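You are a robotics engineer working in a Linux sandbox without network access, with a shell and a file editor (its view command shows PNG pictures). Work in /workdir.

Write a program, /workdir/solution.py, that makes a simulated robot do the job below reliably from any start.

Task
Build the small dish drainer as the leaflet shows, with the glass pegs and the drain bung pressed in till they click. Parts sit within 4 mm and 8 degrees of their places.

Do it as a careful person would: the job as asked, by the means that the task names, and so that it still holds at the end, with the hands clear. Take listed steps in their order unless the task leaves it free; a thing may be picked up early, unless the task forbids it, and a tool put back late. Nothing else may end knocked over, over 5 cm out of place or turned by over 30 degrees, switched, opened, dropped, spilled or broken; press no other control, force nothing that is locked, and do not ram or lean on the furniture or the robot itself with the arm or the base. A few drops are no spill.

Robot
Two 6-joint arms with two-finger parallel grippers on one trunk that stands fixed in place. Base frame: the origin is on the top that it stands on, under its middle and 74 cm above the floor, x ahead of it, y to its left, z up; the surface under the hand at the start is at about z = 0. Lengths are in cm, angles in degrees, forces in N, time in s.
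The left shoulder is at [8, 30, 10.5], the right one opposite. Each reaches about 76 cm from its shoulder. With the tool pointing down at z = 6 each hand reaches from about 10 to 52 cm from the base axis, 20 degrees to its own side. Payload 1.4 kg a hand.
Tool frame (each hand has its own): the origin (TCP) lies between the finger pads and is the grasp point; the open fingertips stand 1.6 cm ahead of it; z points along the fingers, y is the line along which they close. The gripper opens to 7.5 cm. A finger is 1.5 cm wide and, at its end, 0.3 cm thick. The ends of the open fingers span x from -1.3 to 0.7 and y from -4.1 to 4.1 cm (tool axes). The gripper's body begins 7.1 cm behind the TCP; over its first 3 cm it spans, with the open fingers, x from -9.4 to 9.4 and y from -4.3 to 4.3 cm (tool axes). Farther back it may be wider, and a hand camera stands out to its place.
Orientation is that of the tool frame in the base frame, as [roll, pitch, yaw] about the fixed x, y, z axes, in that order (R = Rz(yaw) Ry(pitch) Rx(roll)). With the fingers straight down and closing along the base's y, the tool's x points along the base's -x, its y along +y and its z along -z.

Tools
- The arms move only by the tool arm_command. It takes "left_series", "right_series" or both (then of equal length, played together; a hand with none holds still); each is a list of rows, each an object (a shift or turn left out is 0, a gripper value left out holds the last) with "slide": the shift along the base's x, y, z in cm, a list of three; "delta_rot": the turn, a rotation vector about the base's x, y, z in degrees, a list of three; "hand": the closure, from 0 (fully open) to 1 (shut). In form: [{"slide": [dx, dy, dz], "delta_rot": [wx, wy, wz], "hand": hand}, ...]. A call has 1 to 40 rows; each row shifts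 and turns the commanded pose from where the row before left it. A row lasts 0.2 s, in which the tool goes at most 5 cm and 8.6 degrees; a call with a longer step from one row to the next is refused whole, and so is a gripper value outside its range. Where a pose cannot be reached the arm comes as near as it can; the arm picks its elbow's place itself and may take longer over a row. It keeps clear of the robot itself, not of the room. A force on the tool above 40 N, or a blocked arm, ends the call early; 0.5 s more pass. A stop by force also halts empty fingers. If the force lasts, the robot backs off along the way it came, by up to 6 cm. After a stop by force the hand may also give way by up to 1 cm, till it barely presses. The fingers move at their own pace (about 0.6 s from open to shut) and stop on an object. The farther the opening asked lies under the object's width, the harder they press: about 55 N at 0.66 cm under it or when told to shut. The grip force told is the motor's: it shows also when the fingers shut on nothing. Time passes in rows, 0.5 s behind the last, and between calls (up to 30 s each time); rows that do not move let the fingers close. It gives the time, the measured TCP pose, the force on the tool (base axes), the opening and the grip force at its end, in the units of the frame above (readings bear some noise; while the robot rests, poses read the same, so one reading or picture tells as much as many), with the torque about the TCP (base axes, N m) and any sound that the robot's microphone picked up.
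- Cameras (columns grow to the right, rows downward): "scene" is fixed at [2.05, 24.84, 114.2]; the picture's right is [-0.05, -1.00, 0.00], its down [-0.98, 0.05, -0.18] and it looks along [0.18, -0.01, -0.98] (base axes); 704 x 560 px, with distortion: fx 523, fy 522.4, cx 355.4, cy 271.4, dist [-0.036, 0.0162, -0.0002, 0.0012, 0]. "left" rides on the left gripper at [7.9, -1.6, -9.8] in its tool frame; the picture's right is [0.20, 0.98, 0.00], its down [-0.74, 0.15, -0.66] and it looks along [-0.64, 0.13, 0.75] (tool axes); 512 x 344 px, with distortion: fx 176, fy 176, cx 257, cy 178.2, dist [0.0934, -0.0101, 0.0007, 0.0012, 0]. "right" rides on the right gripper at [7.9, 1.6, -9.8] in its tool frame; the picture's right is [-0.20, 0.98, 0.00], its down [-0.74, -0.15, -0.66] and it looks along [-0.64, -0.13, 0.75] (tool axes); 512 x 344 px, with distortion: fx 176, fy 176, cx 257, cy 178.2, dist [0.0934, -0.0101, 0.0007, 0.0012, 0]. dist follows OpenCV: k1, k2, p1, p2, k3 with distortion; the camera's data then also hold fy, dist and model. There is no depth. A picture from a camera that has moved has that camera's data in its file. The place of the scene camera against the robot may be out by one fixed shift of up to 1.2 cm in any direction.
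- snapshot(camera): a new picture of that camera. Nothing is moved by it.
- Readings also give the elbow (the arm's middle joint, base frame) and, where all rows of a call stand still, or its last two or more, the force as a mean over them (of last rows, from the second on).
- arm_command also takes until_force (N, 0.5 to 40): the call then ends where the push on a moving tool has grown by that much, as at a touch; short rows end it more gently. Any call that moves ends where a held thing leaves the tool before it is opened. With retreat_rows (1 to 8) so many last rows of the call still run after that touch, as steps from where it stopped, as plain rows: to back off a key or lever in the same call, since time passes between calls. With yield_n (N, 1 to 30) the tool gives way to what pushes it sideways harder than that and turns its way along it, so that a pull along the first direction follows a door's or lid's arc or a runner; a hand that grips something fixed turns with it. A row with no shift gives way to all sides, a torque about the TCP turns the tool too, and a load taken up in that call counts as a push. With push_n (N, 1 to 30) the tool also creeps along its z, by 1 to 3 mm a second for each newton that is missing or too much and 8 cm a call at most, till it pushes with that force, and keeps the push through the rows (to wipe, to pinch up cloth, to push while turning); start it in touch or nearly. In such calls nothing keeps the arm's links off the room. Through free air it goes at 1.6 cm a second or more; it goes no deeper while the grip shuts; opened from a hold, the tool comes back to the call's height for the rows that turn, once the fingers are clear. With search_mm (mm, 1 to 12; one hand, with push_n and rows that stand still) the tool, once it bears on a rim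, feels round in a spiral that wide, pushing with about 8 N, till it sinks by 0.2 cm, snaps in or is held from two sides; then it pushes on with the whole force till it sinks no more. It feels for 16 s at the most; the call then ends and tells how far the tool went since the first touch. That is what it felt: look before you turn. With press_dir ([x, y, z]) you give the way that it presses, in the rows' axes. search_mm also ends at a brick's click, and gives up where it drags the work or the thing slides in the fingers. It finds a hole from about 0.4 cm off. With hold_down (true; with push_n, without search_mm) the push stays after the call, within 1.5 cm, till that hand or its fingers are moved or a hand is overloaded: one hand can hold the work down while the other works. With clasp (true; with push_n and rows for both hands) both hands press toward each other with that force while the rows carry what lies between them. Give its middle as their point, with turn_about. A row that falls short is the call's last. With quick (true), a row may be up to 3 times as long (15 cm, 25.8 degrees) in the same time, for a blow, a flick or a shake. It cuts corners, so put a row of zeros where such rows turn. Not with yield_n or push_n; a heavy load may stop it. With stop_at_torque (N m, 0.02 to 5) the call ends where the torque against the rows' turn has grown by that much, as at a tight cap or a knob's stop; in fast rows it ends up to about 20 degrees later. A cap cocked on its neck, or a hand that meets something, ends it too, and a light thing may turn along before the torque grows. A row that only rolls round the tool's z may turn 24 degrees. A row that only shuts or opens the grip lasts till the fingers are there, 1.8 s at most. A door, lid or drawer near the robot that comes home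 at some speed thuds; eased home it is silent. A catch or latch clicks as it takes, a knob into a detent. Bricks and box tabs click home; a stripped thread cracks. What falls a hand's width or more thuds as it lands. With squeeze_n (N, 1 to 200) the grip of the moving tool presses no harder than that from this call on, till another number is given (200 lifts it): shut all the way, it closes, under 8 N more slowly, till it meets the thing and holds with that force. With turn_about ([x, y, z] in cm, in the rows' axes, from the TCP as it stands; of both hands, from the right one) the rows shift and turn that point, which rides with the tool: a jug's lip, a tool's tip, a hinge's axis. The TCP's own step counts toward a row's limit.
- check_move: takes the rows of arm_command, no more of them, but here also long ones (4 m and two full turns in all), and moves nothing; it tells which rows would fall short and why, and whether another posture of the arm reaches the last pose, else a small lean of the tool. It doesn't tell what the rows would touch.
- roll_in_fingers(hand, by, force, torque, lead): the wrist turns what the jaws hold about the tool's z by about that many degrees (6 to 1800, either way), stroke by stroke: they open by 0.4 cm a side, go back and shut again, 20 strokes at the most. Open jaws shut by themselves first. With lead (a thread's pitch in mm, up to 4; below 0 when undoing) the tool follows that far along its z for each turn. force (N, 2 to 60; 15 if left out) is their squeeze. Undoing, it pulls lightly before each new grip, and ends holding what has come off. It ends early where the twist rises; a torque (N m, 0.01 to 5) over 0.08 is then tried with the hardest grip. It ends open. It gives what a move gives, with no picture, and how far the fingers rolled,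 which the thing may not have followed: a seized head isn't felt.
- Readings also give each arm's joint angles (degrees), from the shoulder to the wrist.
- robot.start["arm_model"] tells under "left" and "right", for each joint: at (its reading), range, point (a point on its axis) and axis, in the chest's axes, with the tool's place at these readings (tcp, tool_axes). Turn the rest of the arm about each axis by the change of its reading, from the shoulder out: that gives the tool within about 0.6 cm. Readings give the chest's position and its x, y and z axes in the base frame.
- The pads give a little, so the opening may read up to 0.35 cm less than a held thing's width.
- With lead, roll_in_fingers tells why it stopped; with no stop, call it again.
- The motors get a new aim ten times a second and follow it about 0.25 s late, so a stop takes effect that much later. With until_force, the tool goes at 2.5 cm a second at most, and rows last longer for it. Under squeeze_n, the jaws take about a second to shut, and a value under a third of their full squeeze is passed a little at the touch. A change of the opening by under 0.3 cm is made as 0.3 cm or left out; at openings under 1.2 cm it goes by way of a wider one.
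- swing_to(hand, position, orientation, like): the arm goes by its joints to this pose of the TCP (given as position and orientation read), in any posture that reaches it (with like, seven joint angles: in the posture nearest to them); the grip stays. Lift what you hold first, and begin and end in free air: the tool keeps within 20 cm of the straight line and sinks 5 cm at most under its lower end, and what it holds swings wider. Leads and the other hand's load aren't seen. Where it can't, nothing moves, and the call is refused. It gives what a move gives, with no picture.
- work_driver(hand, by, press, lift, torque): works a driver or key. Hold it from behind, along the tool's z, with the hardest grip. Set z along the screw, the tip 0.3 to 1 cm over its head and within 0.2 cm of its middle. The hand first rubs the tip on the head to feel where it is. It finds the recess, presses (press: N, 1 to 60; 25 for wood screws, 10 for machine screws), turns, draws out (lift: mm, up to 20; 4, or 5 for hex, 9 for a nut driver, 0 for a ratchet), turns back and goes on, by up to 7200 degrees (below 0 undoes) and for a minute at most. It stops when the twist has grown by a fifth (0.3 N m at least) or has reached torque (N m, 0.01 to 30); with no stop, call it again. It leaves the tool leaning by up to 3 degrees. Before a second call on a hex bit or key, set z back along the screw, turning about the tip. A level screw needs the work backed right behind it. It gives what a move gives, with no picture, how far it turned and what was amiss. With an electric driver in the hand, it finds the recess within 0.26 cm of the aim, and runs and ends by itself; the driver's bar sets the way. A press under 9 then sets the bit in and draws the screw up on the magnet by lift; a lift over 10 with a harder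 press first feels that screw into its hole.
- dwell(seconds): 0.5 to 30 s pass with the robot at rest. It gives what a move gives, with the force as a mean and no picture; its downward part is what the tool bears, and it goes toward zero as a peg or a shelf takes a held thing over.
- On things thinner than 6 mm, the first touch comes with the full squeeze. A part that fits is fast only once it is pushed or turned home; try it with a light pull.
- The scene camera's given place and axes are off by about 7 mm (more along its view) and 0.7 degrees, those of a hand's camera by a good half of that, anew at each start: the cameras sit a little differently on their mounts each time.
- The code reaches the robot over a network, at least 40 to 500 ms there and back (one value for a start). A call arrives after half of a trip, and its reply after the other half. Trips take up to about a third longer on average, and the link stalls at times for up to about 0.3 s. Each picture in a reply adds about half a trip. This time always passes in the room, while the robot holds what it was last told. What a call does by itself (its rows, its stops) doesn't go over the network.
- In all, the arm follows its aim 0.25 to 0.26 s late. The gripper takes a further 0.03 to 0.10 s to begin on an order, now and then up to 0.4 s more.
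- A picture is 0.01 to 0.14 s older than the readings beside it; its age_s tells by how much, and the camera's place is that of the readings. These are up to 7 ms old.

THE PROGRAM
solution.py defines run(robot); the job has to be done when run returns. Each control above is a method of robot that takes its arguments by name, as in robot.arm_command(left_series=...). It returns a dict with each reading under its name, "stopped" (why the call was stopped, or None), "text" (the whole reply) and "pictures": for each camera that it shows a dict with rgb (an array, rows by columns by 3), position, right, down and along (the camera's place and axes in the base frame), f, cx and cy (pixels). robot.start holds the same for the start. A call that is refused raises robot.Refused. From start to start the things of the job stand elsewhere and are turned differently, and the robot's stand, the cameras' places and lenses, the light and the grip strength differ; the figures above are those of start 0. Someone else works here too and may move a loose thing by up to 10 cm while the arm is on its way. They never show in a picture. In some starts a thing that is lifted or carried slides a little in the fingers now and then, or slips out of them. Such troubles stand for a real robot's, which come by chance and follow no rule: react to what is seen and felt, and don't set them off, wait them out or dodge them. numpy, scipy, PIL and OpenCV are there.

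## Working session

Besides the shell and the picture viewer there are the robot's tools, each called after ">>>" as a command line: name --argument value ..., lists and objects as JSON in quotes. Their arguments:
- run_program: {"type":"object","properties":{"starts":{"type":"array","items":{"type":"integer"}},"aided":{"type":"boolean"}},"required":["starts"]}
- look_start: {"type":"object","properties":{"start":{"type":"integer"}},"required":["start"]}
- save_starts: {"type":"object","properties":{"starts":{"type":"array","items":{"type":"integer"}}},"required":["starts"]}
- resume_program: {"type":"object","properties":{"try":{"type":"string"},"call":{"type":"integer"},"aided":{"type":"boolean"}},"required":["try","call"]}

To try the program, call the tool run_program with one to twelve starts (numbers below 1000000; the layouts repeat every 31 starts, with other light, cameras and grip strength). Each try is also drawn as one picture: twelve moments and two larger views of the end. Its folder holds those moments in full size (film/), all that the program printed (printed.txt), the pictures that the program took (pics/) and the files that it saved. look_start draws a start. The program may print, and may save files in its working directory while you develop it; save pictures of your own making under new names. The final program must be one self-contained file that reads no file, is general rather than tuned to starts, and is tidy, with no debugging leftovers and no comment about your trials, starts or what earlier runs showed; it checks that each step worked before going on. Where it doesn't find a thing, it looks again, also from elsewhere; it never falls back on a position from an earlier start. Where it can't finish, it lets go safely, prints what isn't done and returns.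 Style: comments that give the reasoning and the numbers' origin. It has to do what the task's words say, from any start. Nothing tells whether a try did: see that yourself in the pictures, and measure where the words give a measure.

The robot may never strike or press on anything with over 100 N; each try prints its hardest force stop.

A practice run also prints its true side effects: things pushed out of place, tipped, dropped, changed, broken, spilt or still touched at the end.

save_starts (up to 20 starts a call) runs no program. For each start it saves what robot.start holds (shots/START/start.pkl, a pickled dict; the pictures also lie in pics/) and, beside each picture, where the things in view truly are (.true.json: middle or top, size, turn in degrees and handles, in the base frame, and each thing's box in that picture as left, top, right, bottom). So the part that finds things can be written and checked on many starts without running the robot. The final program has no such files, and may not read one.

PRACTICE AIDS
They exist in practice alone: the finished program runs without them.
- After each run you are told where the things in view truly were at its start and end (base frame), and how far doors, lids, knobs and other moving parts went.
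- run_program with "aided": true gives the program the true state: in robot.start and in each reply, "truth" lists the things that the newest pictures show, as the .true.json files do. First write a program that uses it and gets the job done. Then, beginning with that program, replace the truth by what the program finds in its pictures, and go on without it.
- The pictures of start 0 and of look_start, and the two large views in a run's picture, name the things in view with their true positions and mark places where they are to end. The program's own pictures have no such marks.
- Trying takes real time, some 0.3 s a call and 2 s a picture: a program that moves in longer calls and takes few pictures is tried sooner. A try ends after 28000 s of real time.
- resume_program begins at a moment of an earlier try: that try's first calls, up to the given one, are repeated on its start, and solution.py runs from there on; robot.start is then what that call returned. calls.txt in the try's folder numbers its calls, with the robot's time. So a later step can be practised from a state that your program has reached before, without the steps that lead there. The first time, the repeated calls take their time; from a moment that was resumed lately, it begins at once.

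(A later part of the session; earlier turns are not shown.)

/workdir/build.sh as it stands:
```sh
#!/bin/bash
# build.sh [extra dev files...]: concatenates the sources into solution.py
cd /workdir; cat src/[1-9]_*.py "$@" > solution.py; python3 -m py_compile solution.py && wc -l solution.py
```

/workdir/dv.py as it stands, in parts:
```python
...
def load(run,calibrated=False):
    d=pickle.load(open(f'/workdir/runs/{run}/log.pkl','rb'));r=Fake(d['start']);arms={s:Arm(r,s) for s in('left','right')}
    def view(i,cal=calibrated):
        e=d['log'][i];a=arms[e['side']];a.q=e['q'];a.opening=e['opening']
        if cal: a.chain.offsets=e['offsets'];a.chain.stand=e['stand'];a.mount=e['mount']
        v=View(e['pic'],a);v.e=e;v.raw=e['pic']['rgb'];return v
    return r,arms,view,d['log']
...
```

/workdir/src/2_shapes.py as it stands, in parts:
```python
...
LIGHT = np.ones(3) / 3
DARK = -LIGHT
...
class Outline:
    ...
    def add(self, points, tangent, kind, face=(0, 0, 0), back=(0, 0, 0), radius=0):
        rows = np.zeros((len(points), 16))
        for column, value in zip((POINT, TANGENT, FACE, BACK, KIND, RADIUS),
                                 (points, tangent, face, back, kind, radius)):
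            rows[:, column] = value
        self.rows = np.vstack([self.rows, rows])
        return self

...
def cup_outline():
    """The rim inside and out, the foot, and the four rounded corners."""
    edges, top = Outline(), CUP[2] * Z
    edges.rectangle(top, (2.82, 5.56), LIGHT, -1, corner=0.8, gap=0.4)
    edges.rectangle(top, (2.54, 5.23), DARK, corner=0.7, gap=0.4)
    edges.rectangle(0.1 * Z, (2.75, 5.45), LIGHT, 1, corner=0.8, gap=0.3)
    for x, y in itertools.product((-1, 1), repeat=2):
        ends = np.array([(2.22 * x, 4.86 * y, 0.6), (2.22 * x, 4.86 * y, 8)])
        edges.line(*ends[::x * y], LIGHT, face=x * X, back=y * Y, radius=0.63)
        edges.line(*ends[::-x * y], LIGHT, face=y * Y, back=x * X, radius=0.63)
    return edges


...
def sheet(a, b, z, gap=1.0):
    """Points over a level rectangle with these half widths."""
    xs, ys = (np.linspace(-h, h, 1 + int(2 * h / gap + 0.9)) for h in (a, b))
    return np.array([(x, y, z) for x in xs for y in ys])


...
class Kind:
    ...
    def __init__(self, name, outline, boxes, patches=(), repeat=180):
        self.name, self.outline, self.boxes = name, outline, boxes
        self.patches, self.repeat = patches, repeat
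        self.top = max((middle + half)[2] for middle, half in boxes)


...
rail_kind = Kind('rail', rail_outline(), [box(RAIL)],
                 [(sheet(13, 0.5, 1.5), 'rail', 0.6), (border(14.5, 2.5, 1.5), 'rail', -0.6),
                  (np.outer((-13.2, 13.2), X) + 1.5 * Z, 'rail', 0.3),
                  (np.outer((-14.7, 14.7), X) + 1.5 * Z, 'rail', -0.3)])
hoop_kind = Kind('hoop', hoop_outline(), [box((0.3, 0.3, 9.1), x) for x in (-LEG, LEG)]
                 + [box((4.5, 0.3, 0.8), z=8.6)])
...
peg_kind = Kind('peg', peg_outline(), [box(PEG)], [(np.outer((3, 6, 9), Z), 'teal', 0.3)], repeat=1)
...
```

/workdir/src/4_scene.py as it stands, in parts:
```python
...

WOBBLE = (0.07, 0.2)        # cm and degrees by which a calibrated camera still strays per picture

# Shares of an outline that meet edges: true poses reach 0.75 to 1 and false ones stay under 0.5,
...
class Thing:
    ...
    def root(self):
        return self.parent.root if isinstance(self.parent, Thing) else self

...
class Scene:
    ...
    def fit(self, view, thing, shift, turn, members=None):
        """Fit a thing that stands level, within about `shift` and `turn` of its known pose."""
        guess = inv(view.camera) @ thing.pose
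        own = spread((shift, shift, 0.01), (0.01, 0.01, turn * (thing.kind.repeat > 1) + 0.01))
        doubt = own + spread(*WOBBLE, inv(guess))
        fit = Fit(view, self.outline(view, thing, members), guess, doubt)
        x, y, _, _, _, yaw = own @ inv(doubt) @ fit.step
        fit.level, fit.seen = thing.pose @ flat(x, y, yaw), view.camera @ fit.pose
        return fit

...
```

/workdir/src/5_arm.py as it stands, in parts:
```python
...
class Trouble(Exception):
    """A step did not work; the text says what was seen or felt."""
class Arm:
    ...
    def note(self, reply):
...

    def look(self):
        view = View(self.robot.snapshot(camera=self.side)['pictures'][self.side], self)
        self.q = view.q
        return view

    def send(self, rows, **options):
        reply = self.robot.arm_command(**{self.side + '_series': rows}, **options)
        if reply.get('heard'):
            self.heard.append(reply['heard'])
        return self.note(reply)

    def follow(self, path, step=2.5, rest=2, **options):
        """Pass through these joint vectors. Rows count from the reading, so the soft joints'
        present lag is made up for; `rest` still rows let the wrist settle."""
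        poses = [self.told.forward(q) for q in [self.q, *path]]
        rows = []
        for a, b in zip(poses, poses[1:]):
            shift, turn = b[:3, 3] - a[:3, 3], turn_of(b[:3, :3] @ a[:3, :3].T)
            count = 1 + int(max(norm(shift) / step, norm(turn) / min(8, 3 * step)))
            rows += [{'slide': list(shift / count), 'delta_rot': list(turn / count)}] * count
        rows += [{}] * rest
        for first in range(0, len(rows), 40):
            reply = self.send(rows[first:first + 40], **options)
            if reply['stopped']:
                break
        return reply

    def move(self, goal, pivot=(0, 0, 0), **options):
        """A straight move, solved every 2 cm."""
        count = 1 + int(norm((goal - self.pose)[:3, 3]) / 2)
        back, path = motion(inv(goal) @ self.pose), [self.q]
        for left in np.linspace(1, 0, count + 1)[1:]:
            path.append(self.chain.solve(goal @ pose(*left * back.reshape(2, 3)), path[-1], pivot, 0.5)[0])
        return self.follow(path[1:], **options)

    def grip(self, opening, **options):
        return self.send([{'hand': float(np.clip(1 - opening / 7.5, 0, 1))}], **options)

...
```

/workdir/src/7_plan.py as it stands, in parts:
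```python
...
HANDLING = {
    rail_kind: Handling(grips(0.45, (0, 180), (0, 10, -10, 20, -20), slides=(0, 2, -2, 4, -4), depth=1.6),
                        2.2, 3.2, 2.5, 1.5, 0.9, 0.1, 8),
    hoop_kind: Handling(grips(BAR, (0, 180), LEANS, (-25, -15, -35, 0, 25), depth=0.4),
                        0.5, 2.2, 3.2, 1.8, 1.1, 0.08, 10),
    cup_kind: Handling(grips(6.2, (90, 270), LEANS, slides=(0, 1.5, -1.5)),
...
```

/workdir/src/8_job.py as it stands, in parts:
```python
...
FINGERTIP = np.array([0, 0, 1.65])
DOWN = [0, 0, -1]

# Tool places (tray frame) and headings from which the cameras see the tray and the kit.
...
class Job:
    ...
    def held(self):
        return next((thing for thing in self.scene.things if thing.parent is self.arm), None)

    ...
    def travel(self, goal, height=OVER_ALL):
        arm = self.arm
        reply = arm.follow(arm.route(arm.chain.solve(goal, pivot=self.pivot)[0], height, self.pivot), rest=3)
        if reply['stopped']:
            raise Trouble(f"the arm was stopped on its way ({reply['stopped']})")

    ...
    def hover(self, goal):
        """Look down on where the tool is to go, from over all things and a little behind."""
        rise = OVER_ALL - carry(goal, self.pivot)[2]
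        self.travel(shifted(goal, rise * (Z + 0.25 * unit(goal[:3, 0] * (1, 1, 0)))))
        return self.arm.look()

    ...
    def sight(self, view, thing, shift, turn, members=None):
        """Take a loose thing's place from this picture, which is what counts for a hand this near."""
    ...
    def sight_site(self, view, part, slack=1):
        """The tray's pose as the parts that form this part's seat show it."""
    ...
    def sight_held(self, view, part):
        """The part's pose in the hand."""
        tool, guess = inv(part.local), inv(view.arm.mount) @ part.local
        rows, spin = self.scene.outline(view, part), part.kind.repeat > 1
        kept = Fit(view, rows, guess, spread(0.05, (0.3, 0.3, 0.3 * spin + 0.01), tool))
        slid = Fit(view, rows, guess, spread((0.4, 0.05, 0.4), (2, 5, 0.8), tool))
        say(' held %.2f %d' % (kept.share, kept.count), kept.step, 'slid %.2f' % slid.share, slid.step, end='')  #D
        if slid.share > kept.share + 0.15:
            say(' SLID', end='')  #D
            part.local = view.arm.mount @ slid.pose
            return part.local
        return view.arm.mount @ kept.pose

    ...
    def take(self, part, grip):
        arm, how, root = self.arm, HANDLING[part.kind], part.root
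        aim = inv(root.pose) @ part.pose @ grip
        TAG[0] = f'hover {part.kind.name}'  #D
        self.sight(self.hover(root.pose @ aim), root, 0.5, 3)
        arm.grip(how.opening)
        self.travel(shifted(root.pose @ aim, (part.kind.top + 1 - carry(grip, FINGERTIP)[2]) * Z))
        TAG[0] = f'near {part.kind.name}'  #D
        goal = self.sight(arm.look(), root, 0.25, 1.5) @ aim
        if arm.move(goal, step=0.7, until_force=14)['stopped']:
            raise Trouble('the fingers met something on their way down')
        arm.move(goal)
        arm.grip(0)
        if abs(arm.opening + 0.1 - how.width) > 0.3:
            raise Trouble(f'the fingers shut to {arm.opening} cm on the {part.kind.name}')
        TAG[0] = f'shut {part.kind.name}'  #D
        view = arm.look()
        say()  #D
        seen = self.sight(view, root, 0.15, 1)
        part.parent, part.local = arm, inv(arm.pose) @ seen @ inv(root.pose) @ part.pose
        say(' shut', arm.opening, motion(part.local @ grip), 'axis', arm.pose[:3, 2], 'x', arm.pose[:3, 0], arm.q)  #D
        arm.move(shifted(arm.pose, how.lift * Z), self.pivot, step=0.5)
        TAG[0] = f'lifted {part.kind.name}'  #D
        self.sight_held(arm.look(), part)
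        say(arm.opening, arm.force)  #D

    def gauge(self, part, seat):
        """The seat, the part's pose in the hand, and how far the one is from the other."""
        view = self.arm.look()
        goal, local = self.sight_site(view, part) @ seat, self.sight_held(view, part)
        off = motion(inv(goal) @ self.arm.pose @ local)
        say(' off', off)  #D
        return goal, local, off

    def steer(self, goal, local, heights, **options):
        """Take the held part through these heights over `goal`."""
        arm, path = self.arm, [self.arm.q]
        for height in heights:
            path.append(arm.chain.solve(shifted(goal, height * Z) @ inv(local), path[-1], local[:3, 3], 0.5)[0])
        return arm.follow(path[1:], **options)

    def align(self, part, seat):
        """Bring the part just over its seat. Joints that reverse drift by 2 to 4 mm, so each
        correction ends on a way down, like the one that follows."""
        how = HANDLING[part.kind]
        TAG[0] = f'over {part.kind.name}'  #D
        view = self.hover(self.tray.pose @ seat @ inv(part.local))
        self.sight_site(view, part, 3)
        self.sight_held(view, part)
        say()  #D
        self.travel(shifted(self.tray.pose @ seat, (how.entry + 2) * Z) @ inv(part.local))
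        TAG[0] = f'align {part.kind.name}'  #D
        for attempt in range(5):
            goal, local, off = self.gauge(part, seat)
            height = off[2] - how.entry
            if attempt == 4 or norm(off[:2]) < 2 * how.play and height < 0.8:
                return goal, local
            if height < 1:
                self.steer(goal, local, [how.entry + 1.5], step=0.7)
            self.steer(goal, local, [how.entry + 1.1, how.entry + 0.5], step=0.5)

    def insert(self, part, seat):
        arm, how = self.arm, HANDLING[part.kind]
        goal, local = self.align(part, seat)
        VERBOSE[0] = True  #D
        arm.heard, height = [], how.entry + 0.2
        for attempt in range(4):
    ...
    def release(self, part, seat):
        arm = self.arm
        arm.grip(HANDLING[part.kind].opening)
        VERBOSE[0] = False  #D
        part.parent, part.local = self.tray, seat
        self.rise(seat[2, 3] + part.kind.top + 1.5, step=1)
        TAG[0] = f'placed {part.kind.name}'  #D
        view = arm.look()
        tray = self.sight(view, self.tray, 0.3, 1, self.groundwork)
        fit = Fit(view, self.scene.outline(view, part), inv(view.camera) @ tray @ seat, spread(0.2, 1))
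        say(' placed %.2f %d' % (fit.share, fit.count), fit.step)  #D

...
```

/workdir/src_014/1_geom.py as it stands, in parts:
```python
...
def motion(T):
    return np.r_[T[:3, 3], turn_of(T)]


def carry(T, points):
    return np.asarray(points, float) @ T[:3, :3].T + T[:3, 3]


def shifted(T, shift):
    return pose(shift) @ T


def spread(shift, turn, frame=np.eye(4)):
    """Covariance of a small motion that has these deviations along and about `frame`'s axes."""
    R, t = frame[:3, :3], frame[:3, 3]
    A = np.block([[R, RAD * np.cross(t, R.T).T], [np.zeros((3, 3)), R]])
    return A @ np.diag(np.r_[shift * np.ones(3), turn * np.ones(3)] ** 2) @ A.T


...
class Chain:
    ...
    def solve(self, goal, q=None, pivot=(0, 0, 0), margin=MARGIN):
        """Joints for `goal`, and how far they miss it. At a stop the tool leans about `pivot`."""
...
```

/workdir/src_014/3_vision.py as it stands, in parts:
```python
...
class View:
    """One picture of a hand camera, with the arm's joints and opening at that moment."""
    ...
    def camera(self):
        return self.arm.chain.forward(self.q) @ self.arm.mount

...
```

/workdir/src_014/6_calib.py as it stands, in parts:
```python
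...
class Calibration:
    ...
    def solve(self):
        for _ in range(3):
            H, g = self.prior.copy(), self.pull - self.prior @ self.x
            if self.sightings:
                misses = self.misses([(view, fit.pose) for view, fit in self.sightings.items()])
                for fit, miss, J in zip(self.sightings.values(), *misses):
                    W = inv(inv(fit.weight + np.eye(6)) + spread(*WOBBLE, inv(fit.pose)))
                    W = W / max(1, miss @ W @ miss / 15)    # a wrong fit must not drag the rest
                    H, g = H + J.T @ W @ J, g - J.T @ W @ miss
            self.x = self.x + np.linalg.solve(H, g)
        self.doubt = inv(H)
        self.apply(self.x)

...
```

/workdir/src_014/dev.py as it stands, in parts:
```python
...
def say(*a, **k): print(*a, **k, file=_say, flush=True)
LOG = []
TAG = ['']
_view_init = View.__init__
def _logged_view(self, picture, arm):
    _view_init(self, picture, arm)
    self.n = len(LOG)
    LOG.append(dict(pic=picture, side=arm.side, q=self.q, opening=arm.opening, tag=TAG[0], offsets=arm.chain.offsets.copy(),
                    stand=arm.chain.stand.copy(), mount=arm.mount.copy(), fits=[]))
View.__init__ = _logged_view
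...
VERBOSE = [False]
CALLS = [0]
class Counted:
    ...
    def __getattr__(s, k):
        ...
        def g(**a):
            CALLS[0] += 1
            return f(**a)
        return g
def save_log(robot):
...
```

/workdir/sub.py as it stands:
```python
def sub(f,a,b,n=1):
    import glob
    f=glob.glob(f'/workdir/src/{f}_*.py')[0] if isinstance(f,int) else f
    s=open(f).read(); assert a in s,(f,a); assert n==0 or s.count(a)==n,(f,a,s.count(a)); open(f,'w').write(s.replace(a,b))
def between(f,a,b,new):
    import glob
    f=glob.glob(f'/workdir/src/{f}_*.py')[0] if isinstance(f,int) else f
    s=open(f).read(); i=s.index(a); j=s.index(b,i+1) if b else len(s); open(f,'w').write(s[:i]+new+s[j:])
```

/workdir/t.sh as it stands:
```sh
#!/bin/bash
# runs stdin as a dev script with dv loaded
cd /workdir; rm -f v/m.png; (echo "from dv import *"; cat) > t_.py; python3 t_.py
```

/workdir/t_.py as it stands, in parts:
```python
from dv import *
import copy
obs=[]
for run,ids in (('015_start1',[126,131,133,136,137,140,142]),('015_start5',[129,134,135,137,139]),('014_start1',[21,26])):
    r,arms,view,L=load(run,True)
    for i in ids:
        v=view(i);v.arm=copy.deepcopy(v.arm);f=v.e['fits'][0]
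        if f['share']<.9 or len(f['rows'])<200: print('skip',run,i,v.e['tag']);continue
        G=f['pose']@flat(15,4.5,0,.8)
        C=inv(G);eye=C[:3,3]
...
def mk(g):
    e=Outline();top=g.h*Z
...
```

```bash
cd /workdir && python3 - <<'E'
from sub import *
sub(2,"(2.82, 5.56), LIGHT","(2.79, 5.48), LIGHT")
sub(2,"(2.54, 5.23), DARK","(2.48, 5.18), DARK")
sub(2,"(2.75, 5.45), LIGHT","(2.72, 5.39), LIGHT")
sub(2,"[(2.22 * x, 4.86 * y, 0.6), (2.22 * x, 4.86 * y, 8)]","[(2.19 * x, 4.84 * y, 0.6), (2.19 * x, 4.84 * y, 8)]")
sub(2,'''        self.top = max((middle + half)[2] for middle, half in boxes)
''','''        a, b, self.top = np.max([middle + half for middle, half in boxes], axis=0)
        self.feet = sheet(a, b, 0, gap=2 * max(a, b))
''')
sub(4,'''WOBBLE = (0.07, 0.2)        # cm and degrees by which a calibrated camera still strays per picture
''','''# By how many cm and degrees a calibrated camera still strays: over the tray, and at full reach.
WOBBLE, STRAY = (0.07, 0.2), (0.15, 0.35)
''')
sub(4,"doubt = own + spread(*WOBBLE, inv(guess))","doubt = own + spread(*STRAY, inv(guess))")
between(5,"    def look(self):","    def send(",'''    def look(self):
        view = View(self.listen(self.robot.snapshot(camera=self.side))['pictures'][self.side], self)
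        self.q = view.q
        return view

    def listen(self, reply):
        if reply.get('heard'):
            self.heard.append(reply['heard'])
        return reply

''')
between(5,"        reply = self.robot.arm_command(","    def follow(",'''        return self.note(self.listen(self.robot.arm_command(**{self.side + '_series': rows}, **options)))

''')
sub(5,'''    def grip(self''','''    def miss(self, goal, points):
        """How far these tool points are, sideways, from where `goal` has them."""
        return norm((carry(self.pose, points) - carry(goal, points))[:, :2], axis=1).max()

    def land(self, goal, points, play, tries=6):
        """Come to `goal` till these tool points are within `play`. Friction leaves each joint behind
        on the side it came from, and one that reverses costs 2 to 4 mm. So every joint comes in by
        at least a degree, and the way it will go on when the tool sinks. That scatters by 0.6 mm."""
        pivot, chain = np.mean(points, axis=0), self.chain
        q = chain.solve(goal, self.q, pivot, 0.5)[0]
        back = chain.solve(shifted(goal, 1.2 * Z), q, pivot, 0.5)[0] - q
        back = np.where(back < 0, -1, 1) * np.maximum(abs(back), (1, 1, 1, 1.5, 1.5, 1.5))
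        back = np.clip(q + back, chain.low + 0.5, chain.high - 0.5) - q
        end = q
        for _ in range(tries):
            self.follow([end + share * back for share in (1, 1, 0.75, 0.5, 0.25, 0)], step=1)
            miss = self.miss(goal, points)
            say(' L%.2f' % miss, end='')  #D
            if miss < play and abs(carry(self.pose, pivot) - carry(goal, pivot))[2] < 0.25:
                return
            end = q if miss > 0.2 else (q + self.q) / 2     # half of a small miss is only scatter

    def push(self, force, **options):
        return self.send([{}] * 8, push_n=force, press_dir=[0, 0, -1], **options)

    def grip(self''')
sub(8,"DOWN = [0, 0, -1]\n","")
between(8,"        self.travel(shifted(root.pose @ aim, (part","        arm.grip(0)",'''        above = (part.kind.top + 1 - carry(grip, FINGERTIP)[2]) * Z
        self.travel(shifted(root.pose @ aim, above + Z))
        TAG[0] = f'near {part.kind.name}'  #D
        goal = self.sight(arm.look(), root, 0.25, 1.5) @ aim
        arm.land(shifted(goal, above), [FINGERTIP], 0.15, tries=3)
        if arm.move(goal, step=0.5, until_force=14)['stopped']:
            raise Trouble('the fingers met something on their way down')
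''')
sub(8,'''        if slid.share > kept.share + 0.15:''','''        if slid.share > max(0.75, kept.share + 0.2):''')
between(8,"    def gauge(","        VERBOSE[0] = False  #D\n        part.parent, part.local = self.tray",'''    def gauge(self, part, seat):
        """The tool pose at which the held part is in its seat, from a new picture of both."""
        view = self.arm.look()
        place, local = self.sight_site(view, part) @ seat, self.sight_held(view, part)
        say(' off', motion(inv(place) @ self.arm.pose @ local))  #D
        return place @ inv(local)

    def height(self, goal):
        return (carry(self.arm.pose, self.pivot) - carry(goal, self.pivot))[2]

    def align(self, part, seat):
        """Bring the part just over its seat."""
        arm, how = self.arm, HANDLING[part.kind]
        TAG[0] = f'align {part.kind.name}'  #D
        goal = self.gauge(part, seat)
        arm.land(shifted(goal, (how.entry + 0.6) * Z), carry(part.local, part.kind.feet), 0.15, tries=2)
        goal = self.gauge(part, seat)
        arm.land(shifted(goal, (how.entry + 0.4) * Z), carry(part.local, part.kind.feet), how.play)
        return goal

    def lower(self, goal):
        """Sink toward `goal` till something is touched; the height that is left."""
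        self.arm.move(shifted(goal, -0.2 * Z), self.pivot, step=0.25, until_force=6)
        say(' DOWN', motion(inv(goal @ self.held.local) @ self.arm.pose @ self.held.local))  #D
        return self.height(goal)

    def insert(self, part, seat):
        arm, how = self.arm, HANDLING[part.kind]
        TAG[0] = f'over {part.kind.name}'  #D
        view = self.hover(self.tray.pose @ seat @ inv(part.local))
        self.sight_site(view, part, 3)
        self.sight_held(view, part)
        say()  #D
        self.travel(shifted(self.tray.pose @ seat, (how.entry + 2) * Z) @ inv(part.local))
        for attempt in range(6):
            goal = self.align(part, seat)
            VERBOSE[0] = True  #D
            arm.heard = []
            if self.lower(goal) > how.inside and attempt % 2:
                arm.push(8, search_mm=4)
                if 1 < self.height(goal) < how.inside:
                    self.lower(goal)
            if self.height(goal) < how.inside and self.press(how, goal):
                return
            VERBOSE[0] = False  #D
            say(' AGAIN')  #D
            arm.move(shifted(arm.pose, (how.entry + 1.5 - self.height(goal)) * Z), self.pivot, step=0.5)
        raise Trouble(f'the {part.kind.name} did not go into its seat')

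    def press(self, how, goal):
        """Push a part home that has entered its seat, and take the load off again."""
        def home():
            return self.arm.heard if how.clicks else self.height(goal) < 0.2

        forces = [how.press, how.press + 2]
        while forces and not home():
            self.arm.push(forces.pop(0))
            self.arm.push(1)
        return home()

    def release(self, part, seat):
        arm = self.arm
        arm.grip(HANDLING[part.kind].opening)
''')
sub(7,"2.2, 3.2, 2.5, 1.5, 0.9, 0.1, 8","2.2, 3.4, 2.5, 1.5, 0.9, 0.12, 8")
s=open('src/dev.py').read()
s=s.replace('''            return f(**a)
''','''            r = f(**a)
            if k == 'snapshot': TRUTH[0] = r.get('truth')
            return r
''').replace("TAG = ['']","TAG = ['']\nTRUTH = [None]").replace("fits=[]))","fits=[], truth=TRUTH[0], call=CALLS[0]))")
open('src/dev.py','w').write(s)
E
./build.sh src/dev.py && ./t.sh <<'E'
r,arms,view,L=load('015_start5',True)
v=view(12);f=v.e['fits'][0];S=Scene();t=S.add(rail_kind,None,v.camera@f['guess'])
g=S.fit(v,t,.25,1.5);print(g.share,g.step, rail_kind.feet, peg_kind.feet,hoop_kind.feet)
E
```

```text
1429 solution.py
0.8620689655172413 [ 0.38 -0.44  0.42  0.09 -0.41 -0.07] [[-13.7  -1.1   0. ]
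 [ 13.7  -1.1   0. ]] [[-0.8 -0.8  0. ]
 [-0.8  0.8  0. ]
 [ 0.8 -0.8  0. ]
 [ 0.8  0.8  0. ]] [[-4.8 -0.3  0. ]
 [ 4.8 -0.3  0. ]]
```

```bash
cd /workdir && python3 - <<'E'
from sub import *
sub(2,"self.feet = sheet(a, b, 0, gap=2 * max(a, b))","self.feet = np.array(list(itertools.product((-a, a), (-b, b), [0])))")
between(8,"        goal = self.sight(arm.look(), root, 0.25, 1.5) @ aim","        if arm.move(goal, step=0.5",'''        for _ in range(3):
            before = root.pose @ aim
            goal = self.sight(arm.look(), root, 0.25, 1.5) @ aim
            arm.land(shifted(goal, above), [FINGERTIP], 0.15, tries=3)
            if norm((goal - before)[:3, 3]) < 0.4:
                break
''')
s=open('src/dev.py').read()
s=s.replace("LOG.append(dict(pic=picture,","LOG.append(dict(pic=dict(picture, rgb=picture['rgb'][:250].copy()) if 0 else picture,")
open('src/dev.py','w').write(s)
E
./build.sh src/dev.py; df -h /workdir | tail -1; du -sh runs
```

```text
1433 solution.py
/dev/vda        252G  2.4G   79G   3% /
832M	runs
```

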